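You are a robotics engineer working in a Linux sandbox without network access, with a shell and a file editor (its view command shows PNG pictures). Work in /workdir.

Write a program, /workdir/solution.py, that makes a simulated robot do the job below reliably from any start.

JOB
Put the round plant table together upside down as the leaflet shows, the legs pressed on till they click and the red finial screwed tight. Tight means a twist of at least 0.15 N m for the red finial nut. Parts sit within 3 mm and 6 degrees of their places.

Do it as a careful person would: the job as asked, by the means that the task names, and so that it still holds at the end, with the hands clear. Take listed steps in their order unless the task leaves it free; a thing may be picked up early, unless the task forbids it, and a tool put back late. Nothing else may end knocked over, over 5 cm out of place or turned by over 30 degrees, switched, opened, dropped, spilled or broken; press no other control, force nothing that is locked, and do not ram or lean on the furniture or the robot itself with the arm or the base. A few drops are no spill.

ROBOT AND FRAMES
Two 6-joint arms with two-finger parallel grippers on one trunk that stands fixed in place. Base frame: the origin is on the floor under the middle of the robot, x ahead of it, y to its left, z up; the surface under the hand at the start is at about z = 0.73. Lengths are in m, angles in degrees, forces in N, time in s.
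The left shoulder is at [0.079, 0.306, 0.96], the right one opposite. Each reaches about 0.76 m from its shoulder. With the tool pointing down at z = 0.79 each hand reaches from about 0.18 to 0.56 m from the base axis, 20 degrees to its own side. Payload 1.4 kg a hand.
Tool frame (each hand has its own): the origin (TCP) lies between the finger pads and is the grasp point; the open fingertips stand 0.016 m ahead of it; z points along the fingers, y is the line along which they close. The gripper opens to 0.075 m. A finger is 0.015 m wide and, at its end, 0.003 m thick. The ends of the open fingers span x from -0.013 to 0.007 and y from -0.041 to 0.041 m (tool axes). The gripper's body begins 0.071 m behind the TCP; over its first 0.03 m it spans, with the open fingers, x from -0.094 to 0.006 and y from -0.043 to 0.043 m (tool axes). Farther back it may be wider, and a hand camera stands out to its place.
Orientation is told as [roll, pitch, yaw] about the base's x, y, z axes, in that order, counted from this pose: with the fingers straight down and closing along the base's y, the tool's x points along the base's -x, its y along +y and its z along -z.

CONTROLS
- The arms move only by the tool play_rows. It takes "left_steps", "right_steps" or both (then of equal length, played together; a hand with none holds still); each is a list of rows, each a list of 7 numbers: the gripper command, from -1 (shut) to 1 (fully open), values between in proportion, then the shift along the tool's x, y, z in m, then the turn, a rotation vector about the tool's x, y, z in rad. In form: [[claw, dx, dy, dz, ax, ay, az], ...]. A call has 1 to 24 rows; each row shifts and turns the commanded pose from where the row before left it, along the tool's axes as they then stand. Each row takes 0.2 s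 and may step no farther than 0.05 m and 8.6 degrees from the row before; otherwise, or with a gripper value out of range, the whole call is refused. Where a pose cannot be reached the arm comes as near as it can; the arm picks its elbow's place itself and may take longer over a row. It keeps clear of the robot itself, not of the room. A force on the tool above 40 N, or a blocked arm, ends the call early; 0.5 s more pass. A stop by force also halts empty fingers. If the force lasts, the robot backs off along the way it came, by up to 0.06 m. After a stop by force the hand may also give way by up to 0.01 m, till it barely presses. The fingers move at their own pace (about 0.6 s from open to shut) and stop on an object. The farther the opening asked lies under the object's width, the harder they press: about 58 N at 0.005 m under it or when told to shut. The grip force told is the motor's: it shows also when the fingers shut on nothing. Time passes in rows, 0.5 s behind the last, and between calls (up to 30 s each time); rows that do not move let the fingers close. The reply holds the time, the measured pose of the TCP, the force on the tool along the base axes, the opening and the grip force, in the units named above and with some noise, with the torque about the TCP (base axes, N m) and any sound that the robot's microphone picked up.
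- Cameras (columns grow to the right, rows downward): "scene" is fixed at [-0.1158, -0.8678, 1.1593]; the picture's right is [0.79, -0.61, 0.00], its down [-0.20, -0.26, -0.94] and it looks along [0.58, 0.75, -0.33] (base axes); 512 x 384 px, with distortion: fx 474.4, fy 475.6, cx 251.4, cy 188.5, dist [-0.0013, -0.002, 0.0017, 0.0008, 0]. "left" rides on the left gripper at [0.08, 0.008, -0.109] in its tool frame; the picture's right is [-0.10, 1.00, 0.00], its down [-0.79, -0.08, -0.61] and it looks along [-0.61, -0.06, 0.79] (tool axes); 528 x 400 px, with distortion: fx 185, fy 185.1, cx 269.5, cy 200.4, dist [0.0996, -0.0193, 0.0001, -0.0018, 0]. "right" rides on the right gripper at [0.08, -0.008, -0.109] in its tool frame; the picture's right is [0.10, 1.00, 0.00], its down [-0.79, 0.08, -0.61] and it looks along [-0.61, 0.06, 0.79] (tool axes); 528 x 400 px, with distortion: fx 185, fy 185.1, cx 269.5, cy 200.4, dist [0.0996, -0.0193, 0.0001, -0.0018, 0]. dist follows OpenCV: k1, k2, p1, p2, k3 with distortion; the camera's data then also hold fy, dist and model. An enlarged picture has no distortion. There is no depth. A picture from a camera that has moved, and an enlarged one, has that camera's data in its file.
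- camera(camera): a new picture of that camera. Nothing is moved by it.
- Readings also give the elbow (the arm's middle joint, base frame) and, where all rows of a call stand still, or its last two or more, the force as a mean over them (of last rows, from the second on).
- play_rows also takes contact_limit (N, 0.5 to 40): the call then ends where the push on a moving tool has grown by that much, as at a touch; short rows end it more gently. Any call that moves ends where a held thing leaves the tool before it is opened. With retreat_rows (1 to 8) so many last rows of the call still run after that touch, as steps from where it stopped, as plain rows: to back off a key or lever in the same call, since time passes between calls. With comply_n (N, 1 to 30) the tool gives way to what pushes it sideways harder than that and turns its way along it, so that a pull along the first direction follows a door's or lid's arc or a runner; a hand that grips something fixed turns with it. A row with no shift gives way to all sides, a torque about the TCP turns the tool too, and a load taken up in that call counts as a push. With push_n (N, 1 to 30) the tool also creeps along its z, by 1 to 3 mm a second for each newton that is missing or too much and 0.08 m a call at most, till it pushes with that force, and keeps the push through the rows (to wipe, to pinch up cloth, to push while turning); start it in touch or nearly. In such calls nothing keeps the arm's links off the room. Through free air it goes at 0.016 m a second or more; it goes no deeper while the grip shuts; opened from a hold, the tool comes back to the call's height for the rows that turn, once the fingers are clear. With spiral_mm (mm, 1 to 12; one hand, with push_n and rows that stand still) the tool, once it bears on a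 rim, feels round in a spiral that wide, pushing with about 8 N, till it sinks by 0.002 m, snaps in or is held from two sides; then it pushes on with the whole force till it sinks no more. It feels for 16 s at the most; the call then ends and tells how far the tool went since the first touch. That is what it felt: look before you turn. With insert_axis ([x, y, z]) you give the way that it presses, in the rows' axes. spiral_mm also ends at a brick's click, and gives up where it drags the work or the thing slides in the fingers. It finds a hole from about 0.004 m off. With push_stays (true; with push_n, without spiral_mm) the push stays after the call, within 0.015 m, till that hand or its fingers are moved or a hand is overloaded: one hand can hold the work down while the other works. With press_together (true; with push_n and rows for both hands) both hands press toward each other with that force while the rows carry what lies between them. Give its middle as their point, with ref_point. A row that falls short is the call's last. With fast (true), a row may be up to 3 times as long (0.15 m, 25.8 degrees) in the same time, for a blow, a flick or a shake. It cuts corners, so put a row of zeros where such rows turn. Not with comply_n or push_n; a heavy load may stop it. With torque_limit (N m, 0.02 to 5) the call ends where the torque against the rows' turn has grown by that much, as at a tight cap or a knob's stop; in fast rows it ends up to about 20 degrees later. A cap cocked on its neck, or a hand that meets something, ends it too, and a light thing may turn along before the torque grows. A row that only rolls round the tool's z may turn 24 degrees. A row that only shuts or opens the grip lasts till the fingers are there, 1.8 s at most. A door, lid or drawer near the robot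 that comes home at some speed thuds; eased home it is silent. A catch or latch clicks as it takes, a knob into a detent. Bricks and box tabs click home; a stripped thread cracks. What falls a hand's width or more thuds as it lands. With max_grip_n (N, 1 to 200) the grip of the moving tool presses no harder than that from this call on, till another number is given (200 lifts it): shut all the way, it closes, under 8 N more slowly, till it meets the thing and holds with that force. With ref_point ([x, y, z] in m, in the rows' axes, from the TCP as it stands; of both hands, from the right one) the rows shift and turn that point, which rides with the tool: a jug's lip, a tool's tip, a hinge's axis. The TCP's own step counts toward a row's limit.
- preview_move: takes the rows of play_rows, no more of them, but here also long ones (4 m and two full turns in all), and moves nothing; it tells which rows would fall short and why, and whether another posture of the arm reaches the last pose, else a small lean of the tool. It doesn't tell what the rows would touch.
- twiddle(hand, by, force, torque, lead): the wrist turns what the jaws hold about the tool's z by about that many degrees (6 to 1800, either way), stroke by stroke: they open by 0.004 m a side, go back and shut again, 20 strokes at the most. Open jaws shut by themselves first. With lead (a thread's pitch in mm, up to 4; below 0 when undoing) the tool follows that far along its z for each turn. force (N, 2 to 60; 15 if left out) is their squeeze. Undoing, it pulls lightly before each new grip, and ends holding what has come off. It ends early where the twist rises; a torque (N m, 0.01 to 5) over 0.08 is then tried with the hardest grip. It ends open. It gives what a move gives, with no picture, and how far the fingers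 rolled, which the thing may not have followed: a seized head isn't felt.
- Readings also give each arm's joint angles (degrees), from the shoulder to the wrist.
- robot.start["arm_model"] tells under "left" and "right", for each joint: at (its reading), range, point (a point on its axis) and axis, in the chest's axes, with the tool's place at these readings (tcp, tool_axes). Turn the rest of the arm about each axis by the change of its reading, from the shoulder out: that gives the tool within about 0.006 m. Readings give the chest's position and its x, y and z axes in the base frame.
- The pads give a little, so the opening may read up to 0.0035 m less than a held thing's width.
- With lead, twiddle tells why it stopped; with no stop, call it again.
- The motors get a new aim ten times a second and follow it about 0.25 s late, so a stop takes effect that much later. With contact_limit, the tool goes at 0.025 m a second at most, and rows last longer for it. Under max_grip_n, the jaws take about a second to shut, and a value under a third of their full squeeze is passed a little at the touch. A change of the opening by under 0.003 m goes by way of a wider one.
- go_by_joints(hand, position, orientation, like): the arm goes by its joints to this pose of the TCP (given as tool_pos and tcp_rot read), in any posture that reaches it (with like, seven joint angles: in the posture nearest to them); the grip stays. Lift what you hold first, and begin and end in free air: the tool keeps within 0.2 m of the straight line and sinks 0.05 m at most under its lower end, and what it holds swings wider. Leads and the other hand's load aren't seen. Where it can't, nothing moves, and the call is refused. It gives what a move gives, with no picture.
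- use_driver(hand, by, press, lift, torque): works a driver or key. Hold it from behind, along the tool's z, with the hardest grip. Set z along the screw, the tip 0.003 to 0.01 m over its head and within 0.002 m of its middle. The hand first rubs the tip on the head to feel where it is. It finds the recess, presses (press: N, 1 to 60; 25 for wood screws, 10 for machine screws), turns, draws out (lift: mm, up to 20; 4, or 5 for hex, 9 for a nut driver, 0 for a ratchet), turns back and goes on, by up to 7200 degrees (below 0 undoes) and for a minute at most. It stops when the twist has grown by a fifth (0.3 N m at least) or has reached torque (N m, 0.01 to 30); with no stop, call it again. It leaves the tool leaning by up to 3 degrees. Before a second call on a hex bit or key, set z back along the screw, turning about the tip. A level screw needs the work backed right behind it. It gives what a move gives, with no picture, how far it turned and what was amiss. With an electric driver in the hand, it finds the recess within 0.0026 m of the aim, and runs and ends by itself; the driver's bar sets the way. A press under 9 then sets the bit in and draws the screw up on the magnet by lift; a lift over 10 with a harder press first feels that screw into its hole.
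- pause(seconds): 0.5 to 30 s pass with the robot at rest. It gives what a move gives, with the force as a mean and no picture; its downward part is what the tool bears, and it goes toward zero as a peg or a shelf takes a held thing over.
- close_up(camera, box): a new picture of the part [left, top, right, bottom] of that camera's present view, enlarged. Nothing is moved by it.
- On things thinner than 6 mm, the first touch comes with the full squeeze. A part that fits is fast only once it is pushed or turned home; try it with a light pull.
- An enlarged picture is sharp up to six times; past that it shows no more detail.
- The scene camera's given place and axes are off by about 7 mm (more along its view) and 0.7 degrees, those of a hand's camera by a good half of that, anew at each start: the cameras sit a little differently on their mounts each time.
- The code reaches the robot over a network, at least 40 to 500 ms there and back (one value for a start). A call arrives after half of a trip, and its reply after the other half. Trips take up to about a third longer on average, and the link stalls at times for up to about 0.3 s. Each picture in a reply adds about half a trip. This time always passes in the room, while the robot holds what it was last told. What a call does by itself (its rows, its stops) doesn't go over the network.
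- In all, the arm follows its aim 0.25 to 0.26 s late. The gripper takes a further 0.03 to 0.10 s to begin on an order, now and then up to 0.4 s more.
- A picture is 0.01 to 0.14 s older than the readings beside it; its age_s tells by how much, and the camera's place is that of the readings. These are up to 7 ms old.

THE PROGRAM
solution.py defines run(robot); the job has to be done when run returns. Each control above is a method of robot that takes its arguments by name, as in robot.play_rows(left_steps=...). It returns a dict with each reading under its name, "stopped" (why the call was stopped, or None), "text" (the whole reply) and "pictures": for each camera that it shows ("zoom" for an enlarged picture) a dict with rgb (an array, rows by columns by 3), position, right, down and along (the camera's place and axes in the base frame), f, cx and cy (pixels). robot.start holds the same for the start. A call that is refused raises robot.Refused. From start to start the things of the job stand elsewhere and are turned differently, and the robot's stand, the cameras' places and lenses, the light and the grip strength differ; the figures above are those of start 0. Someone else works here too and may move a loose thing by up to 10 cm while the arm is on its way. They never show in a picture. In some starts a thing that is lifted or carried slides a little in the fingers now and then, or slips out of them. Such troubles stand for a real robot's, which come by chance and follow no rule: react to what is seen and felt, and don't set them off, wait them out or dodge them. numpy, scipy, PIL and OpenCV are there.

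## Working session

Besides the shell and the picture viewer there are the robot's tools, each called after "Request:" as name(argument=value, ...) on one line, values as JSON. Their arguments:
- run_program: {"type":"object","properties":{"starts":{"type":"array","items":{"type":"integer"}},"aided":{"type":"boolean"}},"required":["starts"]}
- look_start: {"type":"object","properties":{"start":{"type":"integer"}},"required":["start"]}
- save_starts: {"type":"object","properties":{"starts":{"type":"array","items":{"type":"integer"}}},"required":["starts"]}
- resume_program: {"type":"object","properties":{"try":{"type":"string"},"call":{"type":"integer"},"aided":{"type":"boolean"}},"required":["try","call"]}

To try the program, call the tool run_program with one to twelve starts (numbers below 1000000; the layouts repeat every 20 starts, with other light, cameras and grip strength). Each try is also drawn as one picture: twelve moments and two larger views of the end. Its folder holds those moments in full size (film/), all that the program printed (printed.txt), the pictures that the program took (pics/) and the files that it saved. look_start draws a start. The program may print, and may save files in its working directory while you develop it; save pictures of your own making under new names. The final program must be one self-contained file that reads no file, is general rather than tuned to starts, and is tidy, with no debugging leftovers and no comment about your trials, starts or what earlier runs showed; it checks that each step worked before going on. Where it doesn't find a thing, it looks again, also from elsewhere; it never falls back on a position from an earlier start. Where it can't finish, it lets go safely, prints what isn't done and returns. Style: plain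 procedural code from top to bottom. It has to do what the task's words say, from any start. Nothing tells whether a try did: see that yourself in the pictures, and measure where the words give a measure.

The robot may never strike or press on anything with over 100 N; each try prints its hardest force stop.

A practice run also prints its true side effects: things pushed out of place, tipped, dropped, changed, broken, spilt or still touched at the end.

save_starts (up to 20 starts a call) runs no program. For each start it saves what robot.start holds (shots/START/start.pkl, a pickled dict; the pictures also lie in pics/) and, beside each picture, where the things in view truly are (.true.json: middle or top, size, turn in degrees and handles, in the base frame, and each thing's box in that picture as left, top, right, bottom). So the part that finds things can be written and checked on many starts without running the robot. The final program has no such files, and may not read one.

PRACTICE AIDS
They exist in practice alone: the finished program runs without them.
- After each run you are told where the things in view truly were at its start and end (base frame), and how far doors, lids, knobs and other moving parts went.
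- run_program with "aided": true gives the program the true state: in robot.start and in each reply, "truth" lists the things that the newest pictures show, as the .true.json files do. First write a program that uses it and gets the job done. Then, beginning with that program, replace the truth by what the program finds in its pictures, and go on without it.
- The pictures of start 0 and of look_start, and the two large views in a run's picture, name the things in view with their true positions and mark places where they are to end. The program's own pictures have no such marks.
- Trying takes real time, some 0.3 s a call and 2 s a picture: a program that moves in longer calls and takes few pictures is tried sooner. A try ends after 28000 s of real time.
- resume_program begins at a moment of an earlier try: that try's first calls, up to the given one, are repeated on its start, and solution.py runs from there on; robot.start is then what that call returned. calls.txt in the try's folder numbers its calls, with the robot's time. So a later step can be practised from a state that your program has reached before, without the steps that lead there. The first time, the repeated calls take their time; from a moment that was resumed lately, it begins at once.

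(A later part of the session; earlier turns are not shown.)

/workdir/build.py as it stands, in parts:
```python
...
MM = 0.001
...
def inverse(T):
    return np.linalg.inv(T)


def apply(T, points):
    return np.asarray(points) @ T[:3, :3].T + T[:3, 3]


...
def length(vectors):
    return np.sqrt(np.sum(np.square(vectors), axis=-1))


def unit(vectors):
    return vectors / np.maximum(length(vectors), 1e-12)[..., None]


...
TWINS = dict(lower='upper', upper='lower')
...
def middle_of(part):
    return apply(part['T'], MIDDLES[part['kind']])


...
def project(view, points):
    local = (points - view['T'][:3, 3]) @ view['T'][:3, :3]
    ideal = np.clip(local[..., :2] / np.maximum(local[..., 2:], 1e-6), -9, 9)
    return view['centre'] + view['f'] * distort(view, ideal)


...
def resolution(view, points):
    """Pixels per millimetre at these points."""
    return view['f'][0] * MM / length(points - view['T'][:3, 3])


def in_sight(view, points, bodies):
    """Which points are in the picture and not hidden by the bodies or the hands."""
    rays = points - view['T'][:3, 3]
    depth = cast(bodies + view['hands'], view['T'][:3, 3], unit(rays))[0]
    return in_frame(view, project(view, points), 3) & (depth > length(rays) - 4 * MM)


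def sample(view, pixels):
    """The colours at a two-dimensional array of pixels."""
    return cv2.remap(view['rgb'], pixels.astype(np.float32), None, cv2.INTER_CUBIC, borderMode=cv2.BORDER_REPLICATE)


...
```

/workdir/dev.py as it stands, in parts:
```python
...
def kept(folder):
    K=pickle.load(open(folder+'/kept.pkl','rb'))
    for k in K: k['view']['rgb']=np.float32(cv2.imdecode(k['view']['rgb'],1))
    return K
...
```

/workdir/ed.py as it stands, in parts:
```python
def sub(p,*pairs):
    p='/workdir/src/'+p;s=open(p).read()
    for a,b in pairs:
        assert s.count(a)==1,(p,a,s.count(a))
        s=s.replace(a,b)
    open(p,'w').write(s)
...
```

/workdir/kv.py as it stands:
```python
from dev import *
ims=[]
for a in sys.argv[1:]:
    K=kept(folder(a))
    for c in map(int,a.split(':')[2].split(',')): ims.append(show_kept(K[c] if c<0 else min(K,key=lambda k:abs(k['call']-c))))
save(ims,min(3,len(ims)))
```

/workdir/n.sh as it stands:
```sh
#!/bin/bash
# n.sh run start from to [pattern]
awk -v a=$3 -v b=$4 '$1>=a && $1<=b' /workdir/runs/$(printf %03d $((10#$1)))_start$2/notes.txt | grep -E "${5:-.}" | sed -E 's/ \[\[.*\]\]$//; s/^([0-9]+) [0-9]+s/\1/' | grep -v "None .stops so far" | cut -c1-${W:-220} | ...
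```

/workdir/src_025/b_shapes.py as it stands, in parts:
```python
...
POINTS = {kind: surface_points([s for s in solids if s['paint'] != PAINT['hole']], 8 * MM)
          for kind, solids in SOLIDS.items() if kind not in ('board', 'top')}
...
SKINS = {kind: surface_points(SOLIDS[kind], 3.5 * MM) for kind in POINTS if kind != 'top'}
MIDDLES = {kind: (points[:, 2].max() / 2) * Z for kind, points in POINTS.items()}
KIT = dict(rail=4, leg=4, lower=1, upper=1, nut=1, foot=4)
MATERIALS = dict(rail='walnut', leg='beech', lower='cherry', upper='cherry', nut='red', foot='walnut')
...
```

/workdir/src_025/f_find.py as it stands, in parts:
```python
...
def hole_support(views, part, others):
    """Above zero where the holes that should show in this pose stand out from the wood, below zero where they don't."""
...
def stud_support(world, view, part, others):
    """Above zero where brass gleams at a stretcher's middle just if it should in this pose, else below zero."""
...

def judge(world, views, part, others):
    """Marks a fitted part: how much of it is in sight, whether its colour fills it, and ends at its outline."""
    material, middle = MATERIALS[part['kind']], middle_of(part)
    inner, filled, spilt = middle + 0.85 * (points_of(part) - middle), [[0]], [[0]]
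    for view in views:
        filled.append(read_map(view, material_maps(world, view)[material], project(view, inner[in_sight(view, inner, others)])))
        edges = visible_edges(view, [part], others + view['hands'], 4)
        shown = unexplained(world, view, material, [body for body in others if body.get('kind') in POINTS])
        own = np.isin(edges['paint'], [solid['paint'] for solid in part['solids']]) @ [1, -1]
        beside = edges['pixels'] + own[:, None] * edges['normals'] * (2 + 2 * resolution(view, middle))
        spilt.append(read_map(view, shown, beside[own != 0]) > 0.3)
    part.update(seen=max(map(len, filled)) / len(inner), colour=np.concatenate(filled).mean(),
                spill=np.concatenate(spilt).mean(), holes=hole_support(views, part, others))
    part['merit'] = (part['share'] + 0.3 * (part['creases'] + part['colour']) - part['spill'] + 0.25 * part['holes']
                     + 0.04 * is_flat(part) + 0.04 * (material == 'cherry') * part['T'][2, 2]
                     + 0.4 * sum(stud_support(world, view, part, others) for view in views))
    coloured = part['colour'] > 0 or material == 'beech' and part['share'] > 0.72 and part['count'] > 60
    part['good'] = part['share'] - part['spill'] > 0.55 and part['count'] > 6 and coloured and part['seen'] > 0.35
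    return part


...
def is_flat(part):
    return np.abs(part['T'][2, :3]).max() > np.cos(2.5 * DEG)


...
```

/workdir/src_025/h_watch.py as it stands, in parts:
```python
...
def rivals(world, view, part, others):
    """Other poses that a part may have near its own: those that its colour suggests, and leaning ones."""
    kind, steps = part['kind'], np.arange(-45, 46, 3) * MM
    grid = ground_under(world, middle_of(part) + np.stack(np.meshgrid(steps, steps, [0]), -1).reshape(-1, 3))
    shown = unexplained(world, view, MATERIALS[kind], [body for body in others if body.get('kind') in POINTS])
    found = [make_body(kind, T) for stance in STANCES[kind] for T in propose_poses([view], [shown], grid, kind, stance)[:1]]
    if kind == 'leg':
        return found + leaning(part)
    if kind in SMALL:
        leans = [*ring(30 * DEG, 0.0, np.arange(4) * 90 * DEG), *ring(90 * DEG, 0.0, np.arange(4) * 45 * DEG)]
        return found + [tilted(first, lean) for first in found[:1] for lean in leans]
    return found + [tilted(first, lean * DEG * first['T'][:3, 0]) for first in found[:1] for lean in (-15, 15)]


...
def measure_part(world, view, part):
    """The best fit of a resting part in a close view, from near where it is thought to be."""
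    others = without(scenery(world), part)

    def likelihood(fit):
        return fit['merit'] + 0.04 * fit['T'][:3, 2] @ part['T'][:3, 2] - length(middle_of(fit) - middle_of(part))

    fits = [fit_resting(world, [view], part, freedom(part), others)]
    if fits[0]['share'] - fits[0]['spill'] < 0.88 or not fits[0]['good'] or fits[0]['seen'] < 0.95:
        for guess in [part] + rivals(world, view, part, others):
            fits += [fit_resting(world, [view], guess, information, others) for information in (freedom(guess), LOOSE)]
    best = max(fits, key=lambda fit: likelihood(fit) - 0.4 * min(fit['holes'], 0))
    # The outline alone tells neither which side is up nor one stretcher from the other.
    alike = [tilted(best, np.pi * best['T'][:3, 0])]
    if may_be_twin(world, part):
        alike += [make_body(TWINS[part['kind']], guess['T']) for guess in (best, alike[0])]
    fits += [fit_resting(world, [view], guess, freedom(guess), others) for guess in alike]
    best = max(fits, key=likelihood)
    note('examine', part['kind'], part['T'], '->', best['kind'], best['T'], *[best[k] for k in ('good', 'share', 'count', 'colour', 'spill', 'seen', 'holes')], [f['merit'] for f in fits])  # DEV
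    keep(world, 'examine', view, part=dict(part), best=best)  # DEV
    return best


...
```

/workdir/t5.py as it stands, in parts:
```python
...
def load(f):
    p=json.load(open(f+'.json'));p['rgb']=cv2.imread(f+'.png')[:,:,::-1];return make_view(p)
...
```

View /workdir/v/m.png

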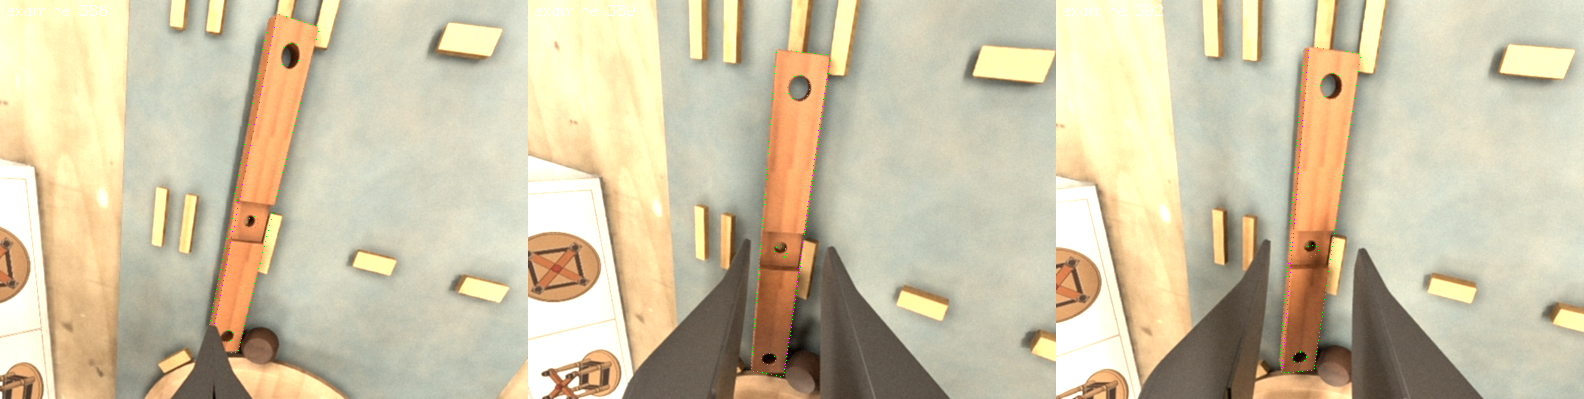

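```bash
cd /workdir && cat src/g_plan.py
```

```text
# ------------------------------------------------------------------------------------------------ planning the grips

PINCH = np.array([-2, 0, 9]) * MM
PAD = np.array([(x, 0, z) for z in np.arange(14.75, 6, -1.5) for x in np.arange(5.75, 0.85 * z - 19.4, -1.5)]) * MM
STAND_OFF = 0.06
LIFT = 0.04
GRIP_RANGE = 0.69

# Where the pads may take a part: the point (mm), the axis along which they close, the width there (mm) and a cost.
STRETCHER_PINCHES = [((x, 0, z), Y, 24, (x - 28) / 60 + (z - 10) / 15) for x in (28, 48, 68) for z in (10, 12.5)] + [
    ((x, y, 6), Z, 12, 0.5) for x in (35, 68) for y in (-3, 3)]
PINCHES = dict(rail=[((x, 0, z), Y, 13, x / 70 + (z - 18) / 15) for x in (0, 20, 36) for z in (18, 24)]
               + [((x, y, 15), Z, 30, x / 120) for x in (0, 20, 36) for y in (-6, 6)],
               leg=[((0, 0, 128), Y, 24, 0), ((0, 0, 70), Y, 26, 0.5)],
               lower=STRETCHER_PINCHES, upper=STRETCHER_PINCHES,
               nut=[((0, 0, z), Y, 25, (z - 8.5) ** 2 / 70) for z in (2.5, 5, 7.5, 10.5, 13, 15)],
               foot=[((0, 0, z), Y, 28, (z - 9.8) ** 2 / 70) for z in (2.1, 4.1, 6.3, 8.3, 11.3, 13.3, 15.5, 17.5)])

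# A part swings into line as the pads close on it, so the hand may take it askew, and with the very fingertips if there
# is no room or reach for more: the lean and the turn in degrees, and how far the hand stays back in mm.
SKEWS = np.array(list(itertools.product((0, -8, 8, -16, 16), (0, -18, 18, -30, 30, -42, 42), (0, 2, 4, 7, 10))))
SKEW_COSTS = np.array([1 / 12, 1 / 25, 1 / 10])

# Which of its axes may point up when a part is set down between two grips; one that is named again is tried more often.
RESTS = dict(rail=(Z, X, X, Y), leg=(Z, X, X, X), lower=(Z, X, X, X, Y, -Z), upper=(Z, X, X, X, Y, -Z),
             nut=(Z, X, X, X, -Z), foot=(Z, X, X, X, -Z))


def grips_on(kind):
    """All grips on a kind of part: the tool's poses in the part's frame, the widths and the costs."""
    grips = []
    body = [dict(solids=PALM + CAMERA_BOOM, T=np.eye(4))]
    for (point, axis, width, cost), angle in itertools.product(PINCHES[kind], np.arange(0, 360, 7.5) * DEG):
        for closing in (axis,) if kind in ROUND else (axis, -axis):
            along = turn(angle * axis) @ X
            T = pose(np.array(point) * MM, np.column_stack([np.cross(closing, along), closing, along])) @ pose(-PINCH)
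            if distances(body, apply(inverse(T), POINTS[kind]), floor=-1).min() > 6 * MM:
                grips.append((T, width * MM, cost))
    return [np.array(column) for column in zip(*grips)]


def symmetries(kind):
    return np.array([pose(rotation=turn(angle * Z)) for angle in np.arange(0, 360, 15 if kind in ROUND else 180) * DEG])


def skewed(tools, skew):
    """Tool poses, leaned sideways and turned about their pinch points, and drawn back."""
    pinches, lean = spread_out(tools, PINCH[None])[:, 0], skew[0] * DEG
    axes = unit(np.cross(tools[:, :3, 1], Z))
    cross = np.cross(np.eye(3), axes[:, None])
    moved = tools.copy()
    moved[:, :3, :3] = turn(skew[1] * DEG * Z) @ (np.eye(3) + np.sin(lean) * cross + (1 - np.cos(lean)) * cross @ cross) @ tools[:, :3, :3]
    moved[:, :3, 3] = pinches - moved[:, :3, :3] @ (PINCH + skew[2] * MM * Z)
    return moved


def strain(arm, tools):
    """What speaks against these tool poses: a strong tilt, and joints near their limits (inf beyond them)."""
    costs = np.full(len(tools), np.inf)
    likely = (tools[:, 2, 2] < -0.2) & (np.abs(tools[:, 2, 1]) < 0.55) & (length(tools[:, :2, 3] - arm['base'][:2]) < 0.77)
    room = room_in_joints(posture_for(arm, tools[likely]))
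    costs[likely] = np.where(room > 2 * DEG, 0.8 * (1 + tools[likely, 2, 2]) + np.maximum(1 - room / (16 * DEG), 0) ** 2, np.inf)
    return costs


def purchase(part, tools, widths):
    """For each tool pose, the area in square mm with which the worse of the pads meets the part."""
    areas = []
    for side in (-1, 1):
        pads = spread_out(tools, PAD) + side * (widths[:, None, None] / 2 - 1.5 * MM) * tools[:, None, :3, 1]
        areas.append(1.5 ** 2 * np.sum(distances([part], pads, floor=0) < 0, 1))
    return np.minimum(*areas)


def crowding(arm, tools, opening, gripped, bodies, strict=True):
    """What speaks against these tool poses for being near to things, also on the ways in and up (inf for a touch).

    A grip that is already taken is not judged strictly: the fingers may graze, and their way out may be short.
    """
    costs, points = np.zeros(len(tools)), hand_points(arm, opening)
    for back, up in ((0, 0), (0, 0.006), (0, LIFT), (STAND_OFF, 0), (0, LIFT / 2), (0.015, 0), (0.035, 0)):
        left, back = np.flatnonzero(np.isfinite(costs)), back * (1 if strict else 0.4)
        postures = posture_for(arm, pose(up * Z) @ tools[left] @ pose(-back * Z))
        costs[left] += np.interp(room_in_joints(postures) / DEG, (1 if strict else -0.3, 12), (6 * (back + up), 0), np.inf)
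        postures, left = postures[np.isfinite(costs[left])], np.flatnonzero(np.isfinite(costs))
        if not len(left):
            return costs
        gaps = clearance(arm, postures, points, bodies + gripped * (back + up == 0))
        wanted = 0.007 + 0.1 * (back + up)
        costs[left] += np.where(gaps > (1 if strict else -0.7) * MM, 0.5 * (back + up > 0) * np.maximum(1 - gaps / wanted, 0) ** 2, np.inf)
    waiting = distances(gripped, spread_out(tools[left] @ pose(-STAND_OFF * Z), points), floor=0).min(1)
    wider = distances(bodies, spread_out(tools[left], hand_points(arm, opening + 4 * MM)), floor=0).min(1)
    costs[left] += np.clip(1 - wider / MM, 0, 2) + np.maximum(2 - waiting / 0.011, 0)
    return costs


def free_spots(world, part, count):
    """Poses on the bare felt in which a part may be set down between two grips."""
    kind, random = part['kind'], world['random']
    ups = (Z,) if kind in ('leg', *TWINS) and part['T'][2, 2] > 0.7 else RESTS[kind]
    poses = np.array([pose((*random.uniform((-0.13, -0.38), (0.13, 0.38)), BOARD_HEIGHT))
                      @ resting_pose(kind, ups[k % len(ups)], random.uniform(0, 2 * np.pi)) for k in range(12 * count)])
    poses = world['board']['T'] @ poses[np.all(np.abs(spread_out(poses, POINTS[kind])[..., :2]) < (0.135, 0.385), (1, 2))]
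    bodies = without(scenery(world), part, world['board']) + [dict(world['board'], solids=SOLIDS['board'][2:])]
    return list(poses[distances(bodies, spread_out(poses, POINTS[kind]), floor=0).min(1) > 0.015][:count])


def cheapest_route(costs, first, hops):
    """The cheapest chain of (station, grip) pairs that ends at station 0, and its cost.

    costs[station, grip] is the cost of taking or leaving the part there; first[grip] that of getting it into the hand.
    """
    onward, layers = np.where(np.arange(len(costs)) == 0, 0, np.inf), []
    for _ in range(hops):
        leaving = costs + onward[:, None]
        taking = costs + leaving.min(0)
        layers.append((leaving.argmin(0), taking.argmin(1)))
        onward = np.concatenate([[0], taking.min(1)[1:]])
    totals = first + leaving.min(0)
    grip = totals.argmin()
    route = [(layers.pop()[0][grip], grip)]
    while route[-1][0] and layers:
        stations, grips = layers.pop()
        grip = grips[route[-1][0]]
        route += [(route[-1][0], grip), (stations[grip], grip)]
    return route, totals.min()


def skews_for(kind, greatest_cost):
    usable = (np.abs(SKEWS) @ SKEW_COSTS <= greatest_cost * (kind != 'leg')) & ((SKEWS[:, 1] == 0) | (kind not in ROUND))
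    return list(SKEWS[usable])


def rough_costs(world, arm, part, tools, widths, bodies):
    """A quick rating of many tool poses at a part; bodies are given only where it is first taken."""
    tips = np.array([(6.5, 0, 15.5), (-6.2, 0, 15.5), (-92, 0, -52), (104, 0, -119)]) * MM
    above = spread_out(tools, tips)[..., 2].min(1) > ground_under(world, points_of(part))[:, 2].min() + 1.5 * MM
    costs = np.full(len(tools), np.inf)
    costs[above] = strain(arm, tools[above])
    for failed in world['tried']:
        costs += 0.8 * (length(spread_out(tools, tips) - apply(failed, tips)).max(1) < 0.05)
    if bodies:
        left = np.flatnonzero(np.isfinite(costs))
        aside, ends = (widths[left, None, None] / 2 + 6 * MM) * tools[left, None, :3, 1], spread_out(tools[left], tips[:2])
        corners = np.concatenate([ends - aside, ends + aside, spread_out(tools[left], PALM[0]['corners'])], 1)
        costs[left[distances(bodies, corners).min(1) < MM]] = np.inf
        left = np.isfinite(costs)
        costs[left] += np.interp(purchase(part, tools[left], widths[left]), (4, 15, 50), (2.5, 1, 0), np.inf)
    return costs


def plan_moves(world, part, goal, spots, skews):
    """How to get a part from where it is to the goal, if need be by setting it down on some of the spots.

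    Returns the cost and the steps; each tells the arm, its tool's pose, the opening and the part's pose.
    """
    kind, arms = part['kind'], list(world['arms'].values())
    grips, widths, prices = grips_on(kind)
    holder = next((arm for arm in arms if arm['held'] is part), None)
    if holder:
        grips[0], widths[0], prices[0] = inverse(holder['grip']), holder['opening'] + 2 * MM, 0
    variants, bodies = symmetries(kind) @ grips[:, None], without(scenery(world), part)
    stations = [(T, SKEWS[0]) for T in [goal] + spots] + [(part['T'], skew) for skew in skews if not holder]
    count = 1 + len(spots)

    def rate(station, arm, chosen):
        T, skew = stations[station]
        tools = skewed((T @ variants[chosen]).reshape(-1, 4, 4), skew)
        costs = rough_costs(world, arm, dict(part, T=T), tools, widths[chosen].repeat(variants.shape[1]), bodies * int(station >= count))
        costs = 1 + costs * (1 if station else 2) + np.abs(skew) @ SKEW_COSTS
        return tools, costs.reshape(-1, variants.shape[1]) + prices[chosen, None]

    costs = np.array([np.concatenate([rate(station, arm, slice(None))[1].min(1) for arm in arms])
                      for station in range(len(stations))], np.float32)
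    if holder and part.get('ill held'):
        costs[0, ::len(grips)] = np.inf
    unchecked, steps = np.ones(costs.shape, np.float32), {}
    for attempt in range(1500):
        guessed = costs + unchecked * (0.05 + 0.005 * attempt)
        if holder:
            first = np.where(np.arange(costs.shape[1]) == len(grips) * (holder is arms[1]), 0, np.inf)
        else:
            first = guessed[count:].min(0)
        route, total = cheapest_route(guessed[:count], first, 4 if spots else 1)
        if not holder:
            route.insert(0, (count + guessed[count:, route[0][1]].argmin(), route[0][1]))
        doubtful = [pair for pair in (route[0], route[-1], *route) if unchecked[pair]]
        if np.isinf(total):
            break
        if not doubtful:
            note('plan', kind, total, attempt, [(steps[p]['arm']['name'], int(np.arccos(-steps[p]['tool'][2, 2]) / DEG), *map(int, stations[p[0]][1][:3 * (p[0] > count)]), float(costs[p])) for p in route])  # DEV
            return total, [steps[pair] for pair in route]
        station, column = doubtful[0]
        arm, grip = arms[column // len(grips)], column % len(grips)
        (T, skew), (tools, (found,)) = stations[station], rate(station, arm, [grip])
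        usable, plain = np.isfinite(found), found.copy()
        for spare, price in ((12, 0), (7, 0.6)):
            opening = widths[grip] + (spare + np.abs(skew) @ (0.3, 0.7, 0)) * MM
            found[usable] = plain[usable] + price + crowding(arm, tools[usable], opening, [dict(part, T=T)], bodies,
                                                             strict=not holder or grip > 0)
            if np.isfinite(found.min()):
                break
        costs[station, column], unchecked[station, column] = found.min(), 0
        steps[station, column] = dict(arm=arm, tool=tools[found.argmin()], opening=opening, width=widths[grip], T=T,
                                      grip=shifted(inverse(variants[grip, found.argmin()]), skew[2] * MM * Z),
                                      skew=length(skew[:2]) * DEG)
    return np.inf, []


def next_step(world, part, goal):
    """The next thing to do with a part on its way to the goal, if any: where to take it or, once held, to leave it."""
    best = (np.inf, [])
    for count, skew_cost, bearable in ((0, 1.7, 3), (120, 2.5, 7), (300, 5, 0)):
        spots = part.get('via', []) + free_spots(world, part, count) if count else []
        best = min(best, plan_moves(world, part, goal, spots, skews_for(part['kind'], skew_cost)), key=lambda plan: plan[0])
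        if best[0] < len(best[1]) + bearable:
            break
    part['via'] = [step['T'] for step in best[1][1:-1]]
    return best[1][0] if best[1] else None


def places_for(kind):
    """The poses, in the frame of the table's top, in which the parts of a kind are put on; the nut is only started."""
    if kind == 'rail':
        return [pose(rotation=turn(k * 90 * DEG * Z)) @ pose((0.06, 0, 0.016), turn(90 * DEG * Z)) for k in range(4)]
    if kind in ('leg', 'foot'):
        return [pose(np.array([*at, 16 if kind == 'leg' else 163]) * MM) for at in CORNERS]
    return [pose(0.169 * Z)] if kind == 'nut' else [pose(0.151 * Z, turn(yaw * DEG * Z)) for yaw in (45, 135)]


def way_to_arm(world, part):
    """The level way from a part to the base of the nearer arm."""
    return min(((arm['base'] - middle_of(part)) * [1, 1, 0] for arm in world['arms'].values()), key=length)


def next_place(world, part):
    """The free place for a part that lies farthest from the arm nearest to it, so that nothing gets walled in."""
    taken, mouths = [other['place'] for other in world['parts'] if 'place' in other], MOUTHS[part['kind']]
    free = [T for T in places_for(part['kind']) if all(length(apply(T, mouths[0]) - apply(place, mouths)).min() > 0.005 for place in taken)]
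    base = middle_of(part) + way_to_arm(world, part)
    return max(free, key=lambda T: length((world['top']['T'] @ T)[:3, 3] - base))
```

```bash
cd /workdir && cat > t55.py <<'E'
from dev import *
rows=[]
def cue(view,part,others):
    eye=apply(inverse(part['T']),view['T'][:3,3]); up=eye[2]>6*MM
    g=np.stack(np.meshgrid(np.arange(-20,21),[-9,-8,-7,-6,6,7,8,9],[12*up]),-1)[:,:,0]*MM
    pts=apply(part['T'],g)
    vis=in_sight(view,pts.reshape(-1,3),others).mean()
    L=np.log(sample(view,project(view,pts)).mean(-1).clip(0)+8)
    d=(L[:,3:]-L[:,:-3]).reshape(2,4,-1).mean(1)
    step=np.sqrt(np.maximum(d[0]*d[1],0)).max()
    return step,vis,unit(eye)[2],(part['kind']=='lower')==up
for f in sorted(glob.glob('runs/02[2-7]_start*')):
    if not os.path.exists(f+'/kept.pkl'): continue
    K=pickle.load(open(f+'/kept.pkl','rb'))
    for k in K:
        if k['tag']=='examine' and k['best']['kind'] in TWINS and k['best']['good']:
            v=dict(k['view'],rgb=np.float32(cv2.imdecode(k['view']['rgb'],1)))
            others=[b for b in k['scenery'] if length(b['T'][:3,3]-k['part']['T'][:3,3])>1e-6]
            rows.append((f[5:],k['call'],k['best']['kind'],resolution(v,middle_of(k['best'])),*cue(v,k['best'],others)))
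pickle.dump(rows,open('/tmp/notch.pkl','wb'))
for due in (True,False):
    R=[r for r in rows if r[7]==due and r[5]>0.95 and abs(r[6])>0.3]
    s=np.array([r[4] for r in R]);print(due,len(R),np.percentile(s,[0,2,10,50,90,98,100]).round(3).tolist())
    for r in sorted(R,key=lambda r:r[4] if due else -r[4])[:14]: print('   ',r[:3],'res %.2f step %.3f vis %.2f cos %.2f'%r[3:7])
E
export OMP_NUM_THREADS=1; time python3 t55.py
```

```text
True 103 [0.541, 0.603, 0.701, 0.896, 1.102, 1.164, 1.211]
    ('026_start109', 231, 'lower') res 1.81 step 0.541 vis 1.00 cos 0.96
    ('023_start83', 8, 'lower') res 1.97 step 0.597 vis 1.00 cos 0.99
    ('022_start74', 545, 'lower') res 1.67 step 0.601 vis 1.00 cos 0.88
    ('023_start92', 10, 'lower') res 1.98 step 0.657 vis 1.00 cos 0.98
    ('026_start106', 6, 'lower') res 1.84 step 0.659 vis 1.00 cos 0.91
    ('026_start97', 259, 'lower') res 1.57 step 0.666 vis 1.00 cos 0.95
    ('022_start76', 5, 'lower') res 1.89 step 0.669 vis 1.00 cos 0.75
    ('027_start134', 733, 'lower') res 1.84 step 0.681 vis 1.00 cos 0.90
    ('023_start89', 244, 'lower') res 1.88 step 0.689 vis 1.00 cos 0.96
    ('026_start97', 5, 'lower') res 1.95 step 0.691 vis 1.00 cos 0.84
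    ('027_start133', 343, 'lower') res 1.85 step 0.694 vis 1.00 cos 0.95
    ('027_start134', 712, 'lower') res 1.71 step 0.730 vis 1.00 cos 0.86
    ('027_start127', 326, 'lower') res 1.80 step 0.736 vis 1.00 cos 1.00
    ('027_start133', 325, 'lower') res 1.94 step 0.746 vis 1.00 cos 0.96
False 151 [0.015, 0.016, 0.02, 0.029, 0.453, 0.588, 0.991]
    ('022_start61', 235, 'upper') res 1.83 step 0.991 vis 1.00 cos 0.90
    ('027_start133', 559, 'upper') res 1.43 step 0.791 vis 1.00 cos 0.94
    ('022_start61', 238, 'upper') res 2.03 step 0.784 vis 1.00 cos 0.98
    ('027_start133', 562, 'upper') res 1.72 step 0.588 vis 1.00 cos 0.99
    ('027_start133', 386, 'upper') res 1.39 step 0.565 vis 1.00 cos 0.93
    ('027_start133', 422, 'upper') res 1.65 step 0.535 vis 1.00 cos 0.88
    ('027_start133', 416, 'upper') res 1.65 step 0.518 vis 1.00 cos 0.88
    ('027_start133', 458, 'upper') res 1.64 step 0.495 vis 1.00 cos 0.89
    ('027_start133', 419, 'upper') res 1.61 step 0.486 vis 1.00 cos 0.96
    ('027_start133', 428, 'upper') res 1.65 step 0.479 vis 1.00 cos 0.89
    ('027_start133', 425, 'upper') res 1.64 step 0.470 vis 1.00 cos 0.91
    ('027_start133', 449, 'upper') res 1.64 step 0.466 vis 1.00 cos 0.91
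    ('027_start133', 443, 'upper') res 1.65 step 0.466 vis 1.00 cos 0.91
    ('027_start133', 431, 'upper') res 1.65 step 0.457 vis 1.00 cos 0.91
real	0m6.241s
user	0m4.549s
sys	0m0.609s
```

```bash
cd /workdir && python3 - <<'E'
import pickle
rows=pickle.load(open('/tmp/notch.pkl','rb'))
R=[r for r in rows if not r[7]]
for r in sorted(R,key=lambda r:-r[4]):
    if r[4]>0.05 and not (r[0]=='027_start133' and r[4]>0.3): print('   ',r[:3],'res %.2f step %.3f vis %.2f cos %.2f'%r[3:7])
print([ (r[:3],round(r[4],2),round(r[5],2),round(r[6],2)) for r in rows if r[7] and (r[5]<=0.95 or abs(r[6])<=0.3)])
E
export OMP_NUM_THREADS=1; python3 kv.py 022:61:235,238 027:118:-1; ./n.sh 027 118 0 9999 'SABOT|SETBACK|=====|find|forget|search' | tail -32
```

```text
    ('022_start61', 235, 'upper') res 1.83 step 0.991 vis 1.00 cos 0.90
    ('022_start61', 238, 'upper') res 2.03 step 0.784 vis 1.00 cos 0.98
    ('027_start118', 404, 'upper') res 1.62 step 0.094 vis 1.00 cos 0.75
    ('027_start118', 354, 'upper') res 2.72 step 0.090 vis 1.00 cos 0.40
    ('027_start118', 391, 'upper') res 2.15 step 0.086 vis 1.00 cos 0.64
    ('027_start118', 361, 'lower') res 2.48 step 0.076 vis 1.00 cos -0.75
    ('027_start118', 364, 'lower') res 2.27 step 0.057 vis 1.00 cos -0.68
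    ('027_start134', 760, 'upper') res 1.64 step 0.051 vis 1.00 cos 0.98
[]
27 search []
27 ===== rail <430.2 -344.8 737.8 yaw 110.0 tilt 0.2>
63 ===== rail <419.2 -463.6 737.3 yaw 89.8 tilt 0.5>
73 SABOTAGE rail <471.9 -331.5 801.5 yaw 120.3 tilt 0.5>
75 forget rail <418.5 -461.8 739.2 yaw 90.1 tilt 0.5> True
75 SETBACK the rail slipped out of the fingers
78 find rail <398.7 -363.8 745.0 yaw 111.3 tilt 90.7> True 0.841 62.2 0.883 0 1 0.0984
79 search []
79 ===== rail <398.7 -364.0 744.1 yaw 111.3 tilt 89.6>
89 SABOTAGE rail <427.4 -324.3 794.1 yaw 107.1 tilt 75.8>
91 forget rail <398.7 -363.1 746.0 yaw 111.3 tilt 90.3> True
91 SETBACK the rail slipped out of the fingers
94 find rail <424.8 -317.8 749.3 yaw 89.9 tilt 89.8> True 0.853 71.7 0.851 0 1 0
97 search []
97 ===== rail <425.2 -318.8 749.5 yaw 90.6 tilt 90.0>
144 ===== rail <486.2 -363.2 738.3 yaw 82.6 tilt 0.1>
169 ===== rail <571.3 -232.7 734.5 yaw 120.4 tilt 11.3>
218 ===== leg <491.0 267.1 741.4 yaw -0.3 tilt 0.9>
248 ===== leg <492.2 206.3 739.4 yaw -0.3 tilt 0.9>
272 ===== leg <491.2 142.6 740.4 yaw -0.3 tilt 0.4>
304 ===== leg <490.9 80.6 740.1 yaw -0.3 tilt 0.4>
329 ===== lower <546.7 -435.5 738.4 yaw 102.5 tilt 0.3>
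342 SABOTAGE lower <507.8 -257.7 874.9 yaw 159.2 tilt 0.6>
344 forget lower <546.6 -434.3 740.3 yaw 102.7 tilt 0.4> True
344 SETBACK the lower slipped out of the fingers
347 find lower <519.8 -226.5 743.4 yaw 0.2 tilt 1.3> True 0.751 122 0.867 0 1 1.04
350 search []
350 ===== lower <520.2 -228.7 762.2 yaw 1.3 tilt 171.9>
354 SETBACK the lower is not seen where it was
354 ===== lower <303.9 -352.9 747.9 yaw 89.7 tilt 0.2>
358 SETBACK the lower is not seen where it was
358 ===== lower <521.9 -221.9 744.7 yaw 0.3 tilt 37.2>
```

View /workdir/v/m.png

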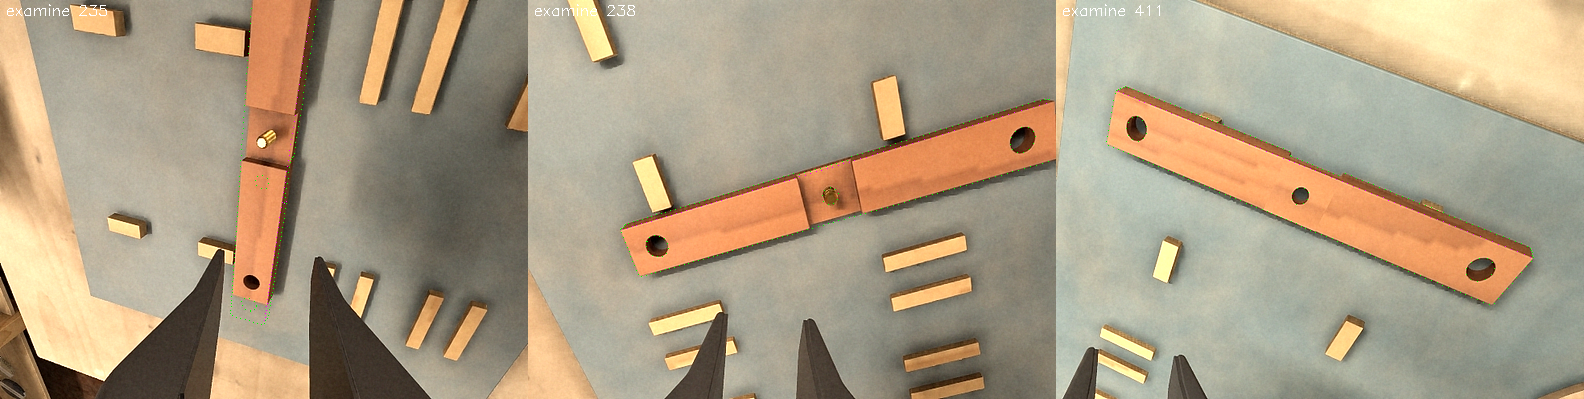

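```bash
cd /workdir && export OMP_NUM_THREADS=1; python3 kv.py 027:118:350,354,361,364,391,404; H=200 W=170 ./n.sh 027 118 345 9999 'SABOT|SETBACK|=====|find|forget|search|examine|plan|closed|grip' | head -50
```

```text
347 find lower <519.8 -226.5 743.4 yaw 0.2 tilt 1.3> True 0.751 122 0.867 0 1 1.04
350 examine lower <519.8 -226.5 743.4 yaw 0.2 tilt 1.3> -> lower <520.2 -228.7 762.2 yaw 1.3 tilt 171.9> True 0.699 150 0.957 0 1 2 [1.14 1.14 0.97 1.14 0.969 1.15 0.957 
350 search []
350 ===== lower <520.2 -228.7 762.2 yaw 1.3 tilt 171.9>
350 plan lower 5.26 19
353 examine lower <520.2 -228.7 762.2 yaw 1.3 tilt 171.9> -> upper <523.1 -227.0 756.6 yaw 0.8 tilt 175.5> False 0.561 137 0.567 0.127 1 1.82 [0.883 0.883 0.98 0.186 0.19
354 examine lower <520.2 -228.7 762.2 yaw 1.3 tilt 171.9> -> upper <521.9 -221.9 744.7 yaw 0.3 tilt 37.2> True 0.863 310 0.612 0 1 0.976 [0.923 0.923 0.964 0.236 0.257 0.
354 SETBACK the lower is not seen where it was
354 ===== lower <303.9 -352.9 747.9 yaw 89.7 tilt 0.2>
354 plan lower 2.02 4
357 examine lower <303.9 -352.9 747.9 yaw 89.7 tilt 0.2> -> upper <303.8 -353.1 747.1 yaw 89.6 tilt 0.3> True 0.92 200 0.934 0 1 3 [1.4 1.4 1.4 1.28 1.32 1.4 1.28 -0.315 
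358 examine upper <303.8 -353.1 747.1 yaw 89.6 tilt 0.3> -> upper <303.7 -353.0 747.1 yaw 89.6 tilt 0.3> True 0.92 200 0.924 0 1 3 [2.43 2.28 1.34 1.9]
358 SETBACK the lower is not seen where it was
358 ===== lower <521.9 -221.9 744.7 yaw 0.3 tilt 37.2>
358 plan lower 3.79 7
361 examine lower <521.9 -221.9 744.7 yaw 0.3 tilt 37.2> -> lower <517.0 -230.1 755.6 yaw -0.0 tilt 138.1> True 0.916 99.8 0.827 0 0.775 1 [0.794 0.794 0.795 0.236 0.164 
361 plan lower 8.94 50
364 examine lower <517.0 -230.1 755.6 yaw -0.0 tilt 138.1> -> lower <518.3 -229.7 755.0 yaw 0.1 tilt 140.5> True 0.921 113 0.771 0 0.883 1 [1.59 1.59 1.55 -0.133 0.266 0.
370 closed 24.5 54 [-0.2 0.1 0.3|-1.47 0.32 -0.92]
372 grip [0.7 -0.7 1.8|-7.64 0.39 3.97] 0.894 [1.22] 176 24.5
372 grip purchase 104 False
372 plan lower 6.94 110
375 grip [-0.0 0.1 0.4|-0.09 0.21 0.43] 0.894 [1.39] 110 24.1
382 plan lower 6.09 309
382 plan lower 6.09 309
385 forget lower <381.5 -248.0 837.5 yaw 60.1 tilt 89.8> True
385 SETBACK the lower is not seen where it was
388 find lower <374.7 -131.3 760.2 yaw 87.5 tilt 0.8> True 0.686 110 0.505 0.0583 0.713 1.99
391 examine lower <374.7 -131.3 760.2 yaw 87.5 tilt 0.8> -> upper <374.2 -136.9 781.1 yaw 89.2 tilt 15.6> True 0.845 209 0.917 0 0.914 1 [0.404 0.404 0.234 0.379 0.286 0.
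391 search []
391 ===== lower <303.7 -353.0 747.1 yaw 89.6 tilt 0.3>
391 plan lower 2.12 4
394 examine lower <303.7 -353.0 747.1 yaw 89.6 tilt 0.3> -> upper <303.8 -352.2 748.2 yaw 89.7 tilt 0.4> True 0.924 164 0.965 0 0.898 2 [1.12 1.12 1.12 0.919 0.908 1.12 1
397 examine upper <303.8 -352.2 748.2 yaw 89.7 tilt 0.4> -> upper <304.2 -353.1 746.5 yaw 89.7 tilt 0.8> True 0.922 188 0.939 0 1 3 [2.35 2.15 1.41 1.87]
397 SETBACK the lower is not seen where it was
397 ===== lower <374.2 -136.9 781.1 yaw 89.2 tilt 15.6>
397 plan lower 6.25 515
397 plan lower 6.25 515
400 examine lower <374.2 -136.9 781.1 yaw 89.2 tilt 15.6> -> lower <364.6 -138.3 754.9 yaw 84.4 tilt 0.5> False 0.608 80.2 0.971 0.234 0.72 1 [0.945 0.945 0.945 0.0891 0.
404 examine lower <374.2 -136.9 781.1 yaw 89.2 tilt 15.6> -> upper <373.3 -136.9 780.2 yaw 89.2 tilt 15.3> True 0.849 186 0.94 0 1 1 [1.18 1.18 1.18 0.945 1.18 0.677 1.18
404 SETBACK the lower is not seen where it was
404 ===== lower <304.2 -353.1 746.5 yaw 89.7 tilt 0.8>
404 plan lower 2.11 4
408 examine lower <304.2 -353.1 746.5 yaw 89.7 tilt 0.8> -> upper <303.9 -353.9 748.2 yaw 89.7 tilt 0.6> True 0.924 164 0.974 0 0.882 2 [1.2 1.2 1.2 1.2 1.2 1.2 1.2 0.034
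411 examine upper <303.9 -353.9 748.2 yaw 89.7 tilt 0.6> -> upper <304.2 -353.0 746.9 yaw 89.7 tilt 0.7> True 0.925 228 0.932 0 1 3 [2.39 2.23 1.49 1.92]
411 SETBACK the lower is not seen where it was
```

View /workdir/v/m.png

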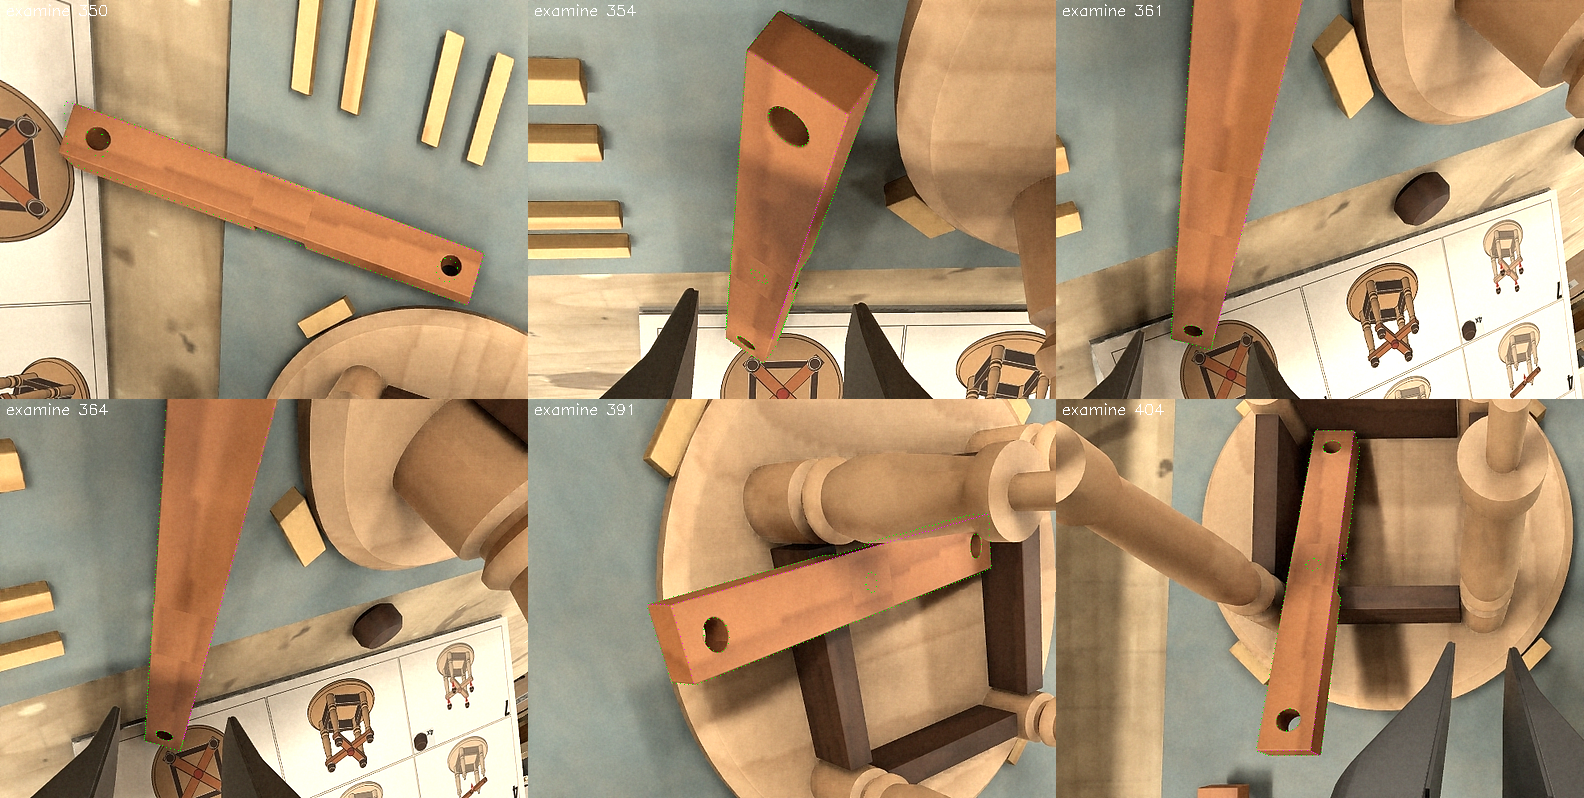

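```bash
cd /workdir && cp -r src src_027 && cat > /tmp/e.py <<'E'
from ed import *
sub('b_shapes.py',("""MIDDLES = {kind: (points[:, 2].max() / 2) * Z for kind, points in POINTS.items()}
""","""MIDDLES = dict({kind: points[:, 2].max() / 2 * Z for kind, points in POINTS.items()}, lower=6 * MM * Z)
"""))
sub('f_find.py',('''def judge(world, views, part, others):''','''def lap_conflict(view, part, others):
    """From 0 to 1, how plainly a stretcher's near face shows the steps of a lap where there is none, or lacks them."""
    facing = unit(apply(inverse(part['T']), view['T'][:3, 3]))[2]
    strips = np.stack(np.meshgrid(np.arange(-20, 21), [-9, -8, -7, -6, 6, 7, 8, 9], [12 * (facing > 0)]), -1)
    strips = apply(part['T'], strips[:, :, 0] * MM)
    if part['kind'] not in TWINS or abs(facing) < 0.3 or not in_sight(view, strips.reshape(-1, 3), others).all():
        return 0.0
    levels = np.log(sample(view, project(view, strips)).mean(-1).clip(0) + 8)
    steps = (levels[:, 3:] - levels[:, :-3]).reshape(2, 4, -1).mean(1)
    stepped = np.interp(np.sqrt(max(np.max(steps[0] * steps[1]), 0)), (0.1, 0.3), (0, 1))
    due = (part['kind'] == 'lower') == (facing > 0)
    return abs(stepped - due) * np.clip(resolution(view, middle_of(part)) - 0.5, 0, 1)


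def judge(world, views, part, others):'''),
('''                spill=np.concatenate(spilt).mean(), holes=hole_support(views, part, others))
''','''                spill=np.concatenate(spilt).mean(), holes=hole_support(views, part, others),
                marks=sum(stud_support(world, view, part, others) - lap_conflict(view, part, others) for view in views))
'''),
('''                     + 0.04 * is_flat(part) + 0.04 * (material == 'cherry') * part['T'][2, 2]
                     + 0.4 * sum(stud_support(world, view, part, others) for view in views))
''','''                     + 0.4 * part['marks'] + 0.04 * is_flat(part) + 0.04 * (material == 'cherry') * part['T'][2, 2])
'''))
sub('h_watch.py',("for first in found[:1] for lean in (-15, 15)]","for first in found[:1] for lean in (-35, -15, 15, 35)]"),
("key=lambda fit: likelihood(fit) - 0.4 * min(fit['holes'], 0))","key=lambda fit: likelihood(fit) - 0.4 * (min(fit['holes'], 0) + fit['marks']))"))
E
PYTHONPATH=/workdir python3 /tmp/e.py; export OMP_NUM_THREADS=1; (python3 t45.py 027:118:350,353,354,361,364,391,400,404 | cut -c1-170 > /tmp/a &  python3 t45.py 027:133:386,389,392,416,422,559 | cut -c1-170; python3 t45.py 022:61:235,238 | cut -c1-170; wait; cat /tmp/a); cat t54.py
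```

```text
0 0s examine upper <457.2 -310.6 743.7 yaw 89.7 tilt 26.3> -> upper <451.4 -310.6 754.6 yaw 89.9 tilt 150.6> True 0.915 164 0.94 0 0.984 3 [1.49 1.49 1.49 0.812 1.01 1.51
0 0s examine upper <457.4 -310.8 743.7 yaw 90.0 tilt 29.1> -> upper <451.9 -310.5 755.0 yaw 89.9 tilt 153.2> True 0.89 140 0.908 0 1 3 [1.51 1.51 1.5 1.5 1.5 1.5 1.55 1.4
0 0s examine upper <455.7 -310.4 744.0 yaw 90.1 tilt 19.2> -> upper <451.3 -310.6 755.0 yaw 89.9 tilt 149.3> True 0.905 205 0.937 0 1 3 [1.48 1.48 1.46 1.37 0.799 1.74 1.
0 0s examine upper <456.6 -310.4 742.9 yaw 90.4 tilt 22.3> -> upper <451.2 -310.6 754.8 yaw 90.0 tilt 148.3> True 0.906 202 0.928 0 1 3 [1.58 1.58 1.59 1.62 1.74 1.7 1.59
0 0s examine upper <456.9 -311.0 742.4 yaw 90.8 tilt 22.4> -> upper <451.2 -310.7 754.8 yaw 90.1 tilt 148.2> True 0.905 204 0.93 0 1 3 [1.68 1.68 1.48 1.58 1.7 1.69 1.7 0
0 0s examine upper <431.8 -358.4 768.2 yaw -5.8 tilt 19.3> -> upper <434.6 -360.5 751.2 yaw -5.1 tilt 179.6> True 0.919 158 0.957 0 1 2 [1.35 1.35 0.697 0.801 0.765 0.708
0 0s examine lower <392.7 -401.3 742.2 yaw 91.3 tilt 19.2> -> lower <395.0 -348.5 738.9 yaw 89.7 tilt 0.8> True 0.604 96 0.875 0 0.853 -1 [-0.548 -0.548 -0.552 0.267 0.26
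0 0s examine upper <394.3 -357.2 738.2 yaw 88.8 tilt 2.6> -> lower <395.5 -333.3 738.5 yaw 89.5 tilt 0.4> True 0.914 148 0.9 0 1 2 [0.281 0.281 0.261 0.369 1.02 1.2 1.2 0
0 0s examine lower <519.8 -226.5 743.4 yaw 0.2 tilt 1.3> -> lower <520.1 -229.1 764.2 yaw 0.6 tilt 173.0> True 0.703 148 0.922 0 1 2 [0.745 0.745 0.596 0.743 0.574 0.747 
0 0s examine lower <520.2 -228.7 762.2 yaw 1.3 tilt 171.9> -> upper <431.7 -227.8 746.8 yaw 0.2 tilt 3.1> True 0.595 117 0.623 0 0.641 0 [0.946 0.946 0.988 -0.196 -0.238 
0 0s examine lower <520.2 -228.7 762.2 yaw 1.3 tilt 171.9> -> lower <502.9 -228.3 759.2 yaw 0.3 tilt 171.3> True 0.677 227 0.671 0 1 1.73 [0.958 0.958 0.957 -0.232 -0.191
0 0s examine lower <521.9 -221.9 744.7 yaw 0.3 tilt 37.2> -> lower <520.4 -229.6 755.3 yaw 0.5 tilt 142.4> True 0.92 169 0.827 0 0.795 1 [0.396 0.396 0.397 -0.118 0.228 0
0 0s examine lower <517.0 -230.1 755.6 yaw -0.0 tilt 138.1> -> lower <518.5 -229.7 755.1 yaw 0.1 tilt 140.7> True 0.919 103 0.771 0 0.886 1 [1.59 1.59 1.55 -0.112 -0.231 
0 0s examine lower <374.7 -131.3 760.2 yaw 87.5 tilt 0.8> -> upper <374.2 -136.9 781.1 yaw 89.2 tilt 15.6> True 0.845 209 0.917 0 0.914 1 [0.177 0.177 0.113 0.353 0.799 0
0 0s examine lower <374.2 -136.9 781.1 yaw 89.2 tilt 15.6> -> upper <373.5 -136.6 780.4 yaw 89.3 tilt 15.4> True 0.834 173 0.972 0 0.931 0 [0.544 0.544 0.544 0.0989 -0.08
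0 0s examine lower <374.2 -136.9 781.1 yaw 89.2 tilt 15.6> -> upper <373.3 -136.9 780.2 yaw 89.2 tilt 15.3> True 0.849 186 0.94 0 1 1 [0.774 0.774 0.774 0.868 0.714 0.681
# 'final' measures against the truth
from dev import *
import re
Z0=dict(rail=770,lower=899.6,upper=896,foot=911.8)
rows=[]
for f in sorted(glob.glob('runs/02[2-9]_*/')+glob.glob('runs/0[3-9]?_*/')):
    if not os.path.exists(f+'log.pkl') or int(f[5:8])<int(sys.argv[1]): continue
    st,log=pickle.load(open(f+'log.pkl','rb'))
    for l in open(f+'notes.txt'):
        w=l.split()
        if len(w)>3 and w[2]=='final' and w[3] in Z0:
            r=log[int(w[0])-1][2]
            if 'truth' not in r: continue
            cam=log[int(w[0])-1][1]['camera'];T=[t for t in things(r) if KIND.get(t['name'])==w[3]]
            if not T: continue
            t=min(T,key=lambda t:length(np.array(t['centre'])-log[int(w[0])-2][2][cam+'_tool_pos']))
            o=np.array([[float(x) for x in g.split()] for g in re.findall(r'\(([^)]*)\)',l)]);ok=length(o+0.7*Z).max()<2.8
            h=t['centre'][2]*1000-Z0[w[3]];rows.append((w[3],ok,h,t.get('tilt',0)))
            if not ok or h>1.4: print(f[5:-1].replace('_start',':'),w[0],w[3],'ok' if ok else 'NO',o.round(0).astype(int).tolist(),'true %.0f T%s'%(h,t.get('tilt',0)))
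print(len(rows))
```

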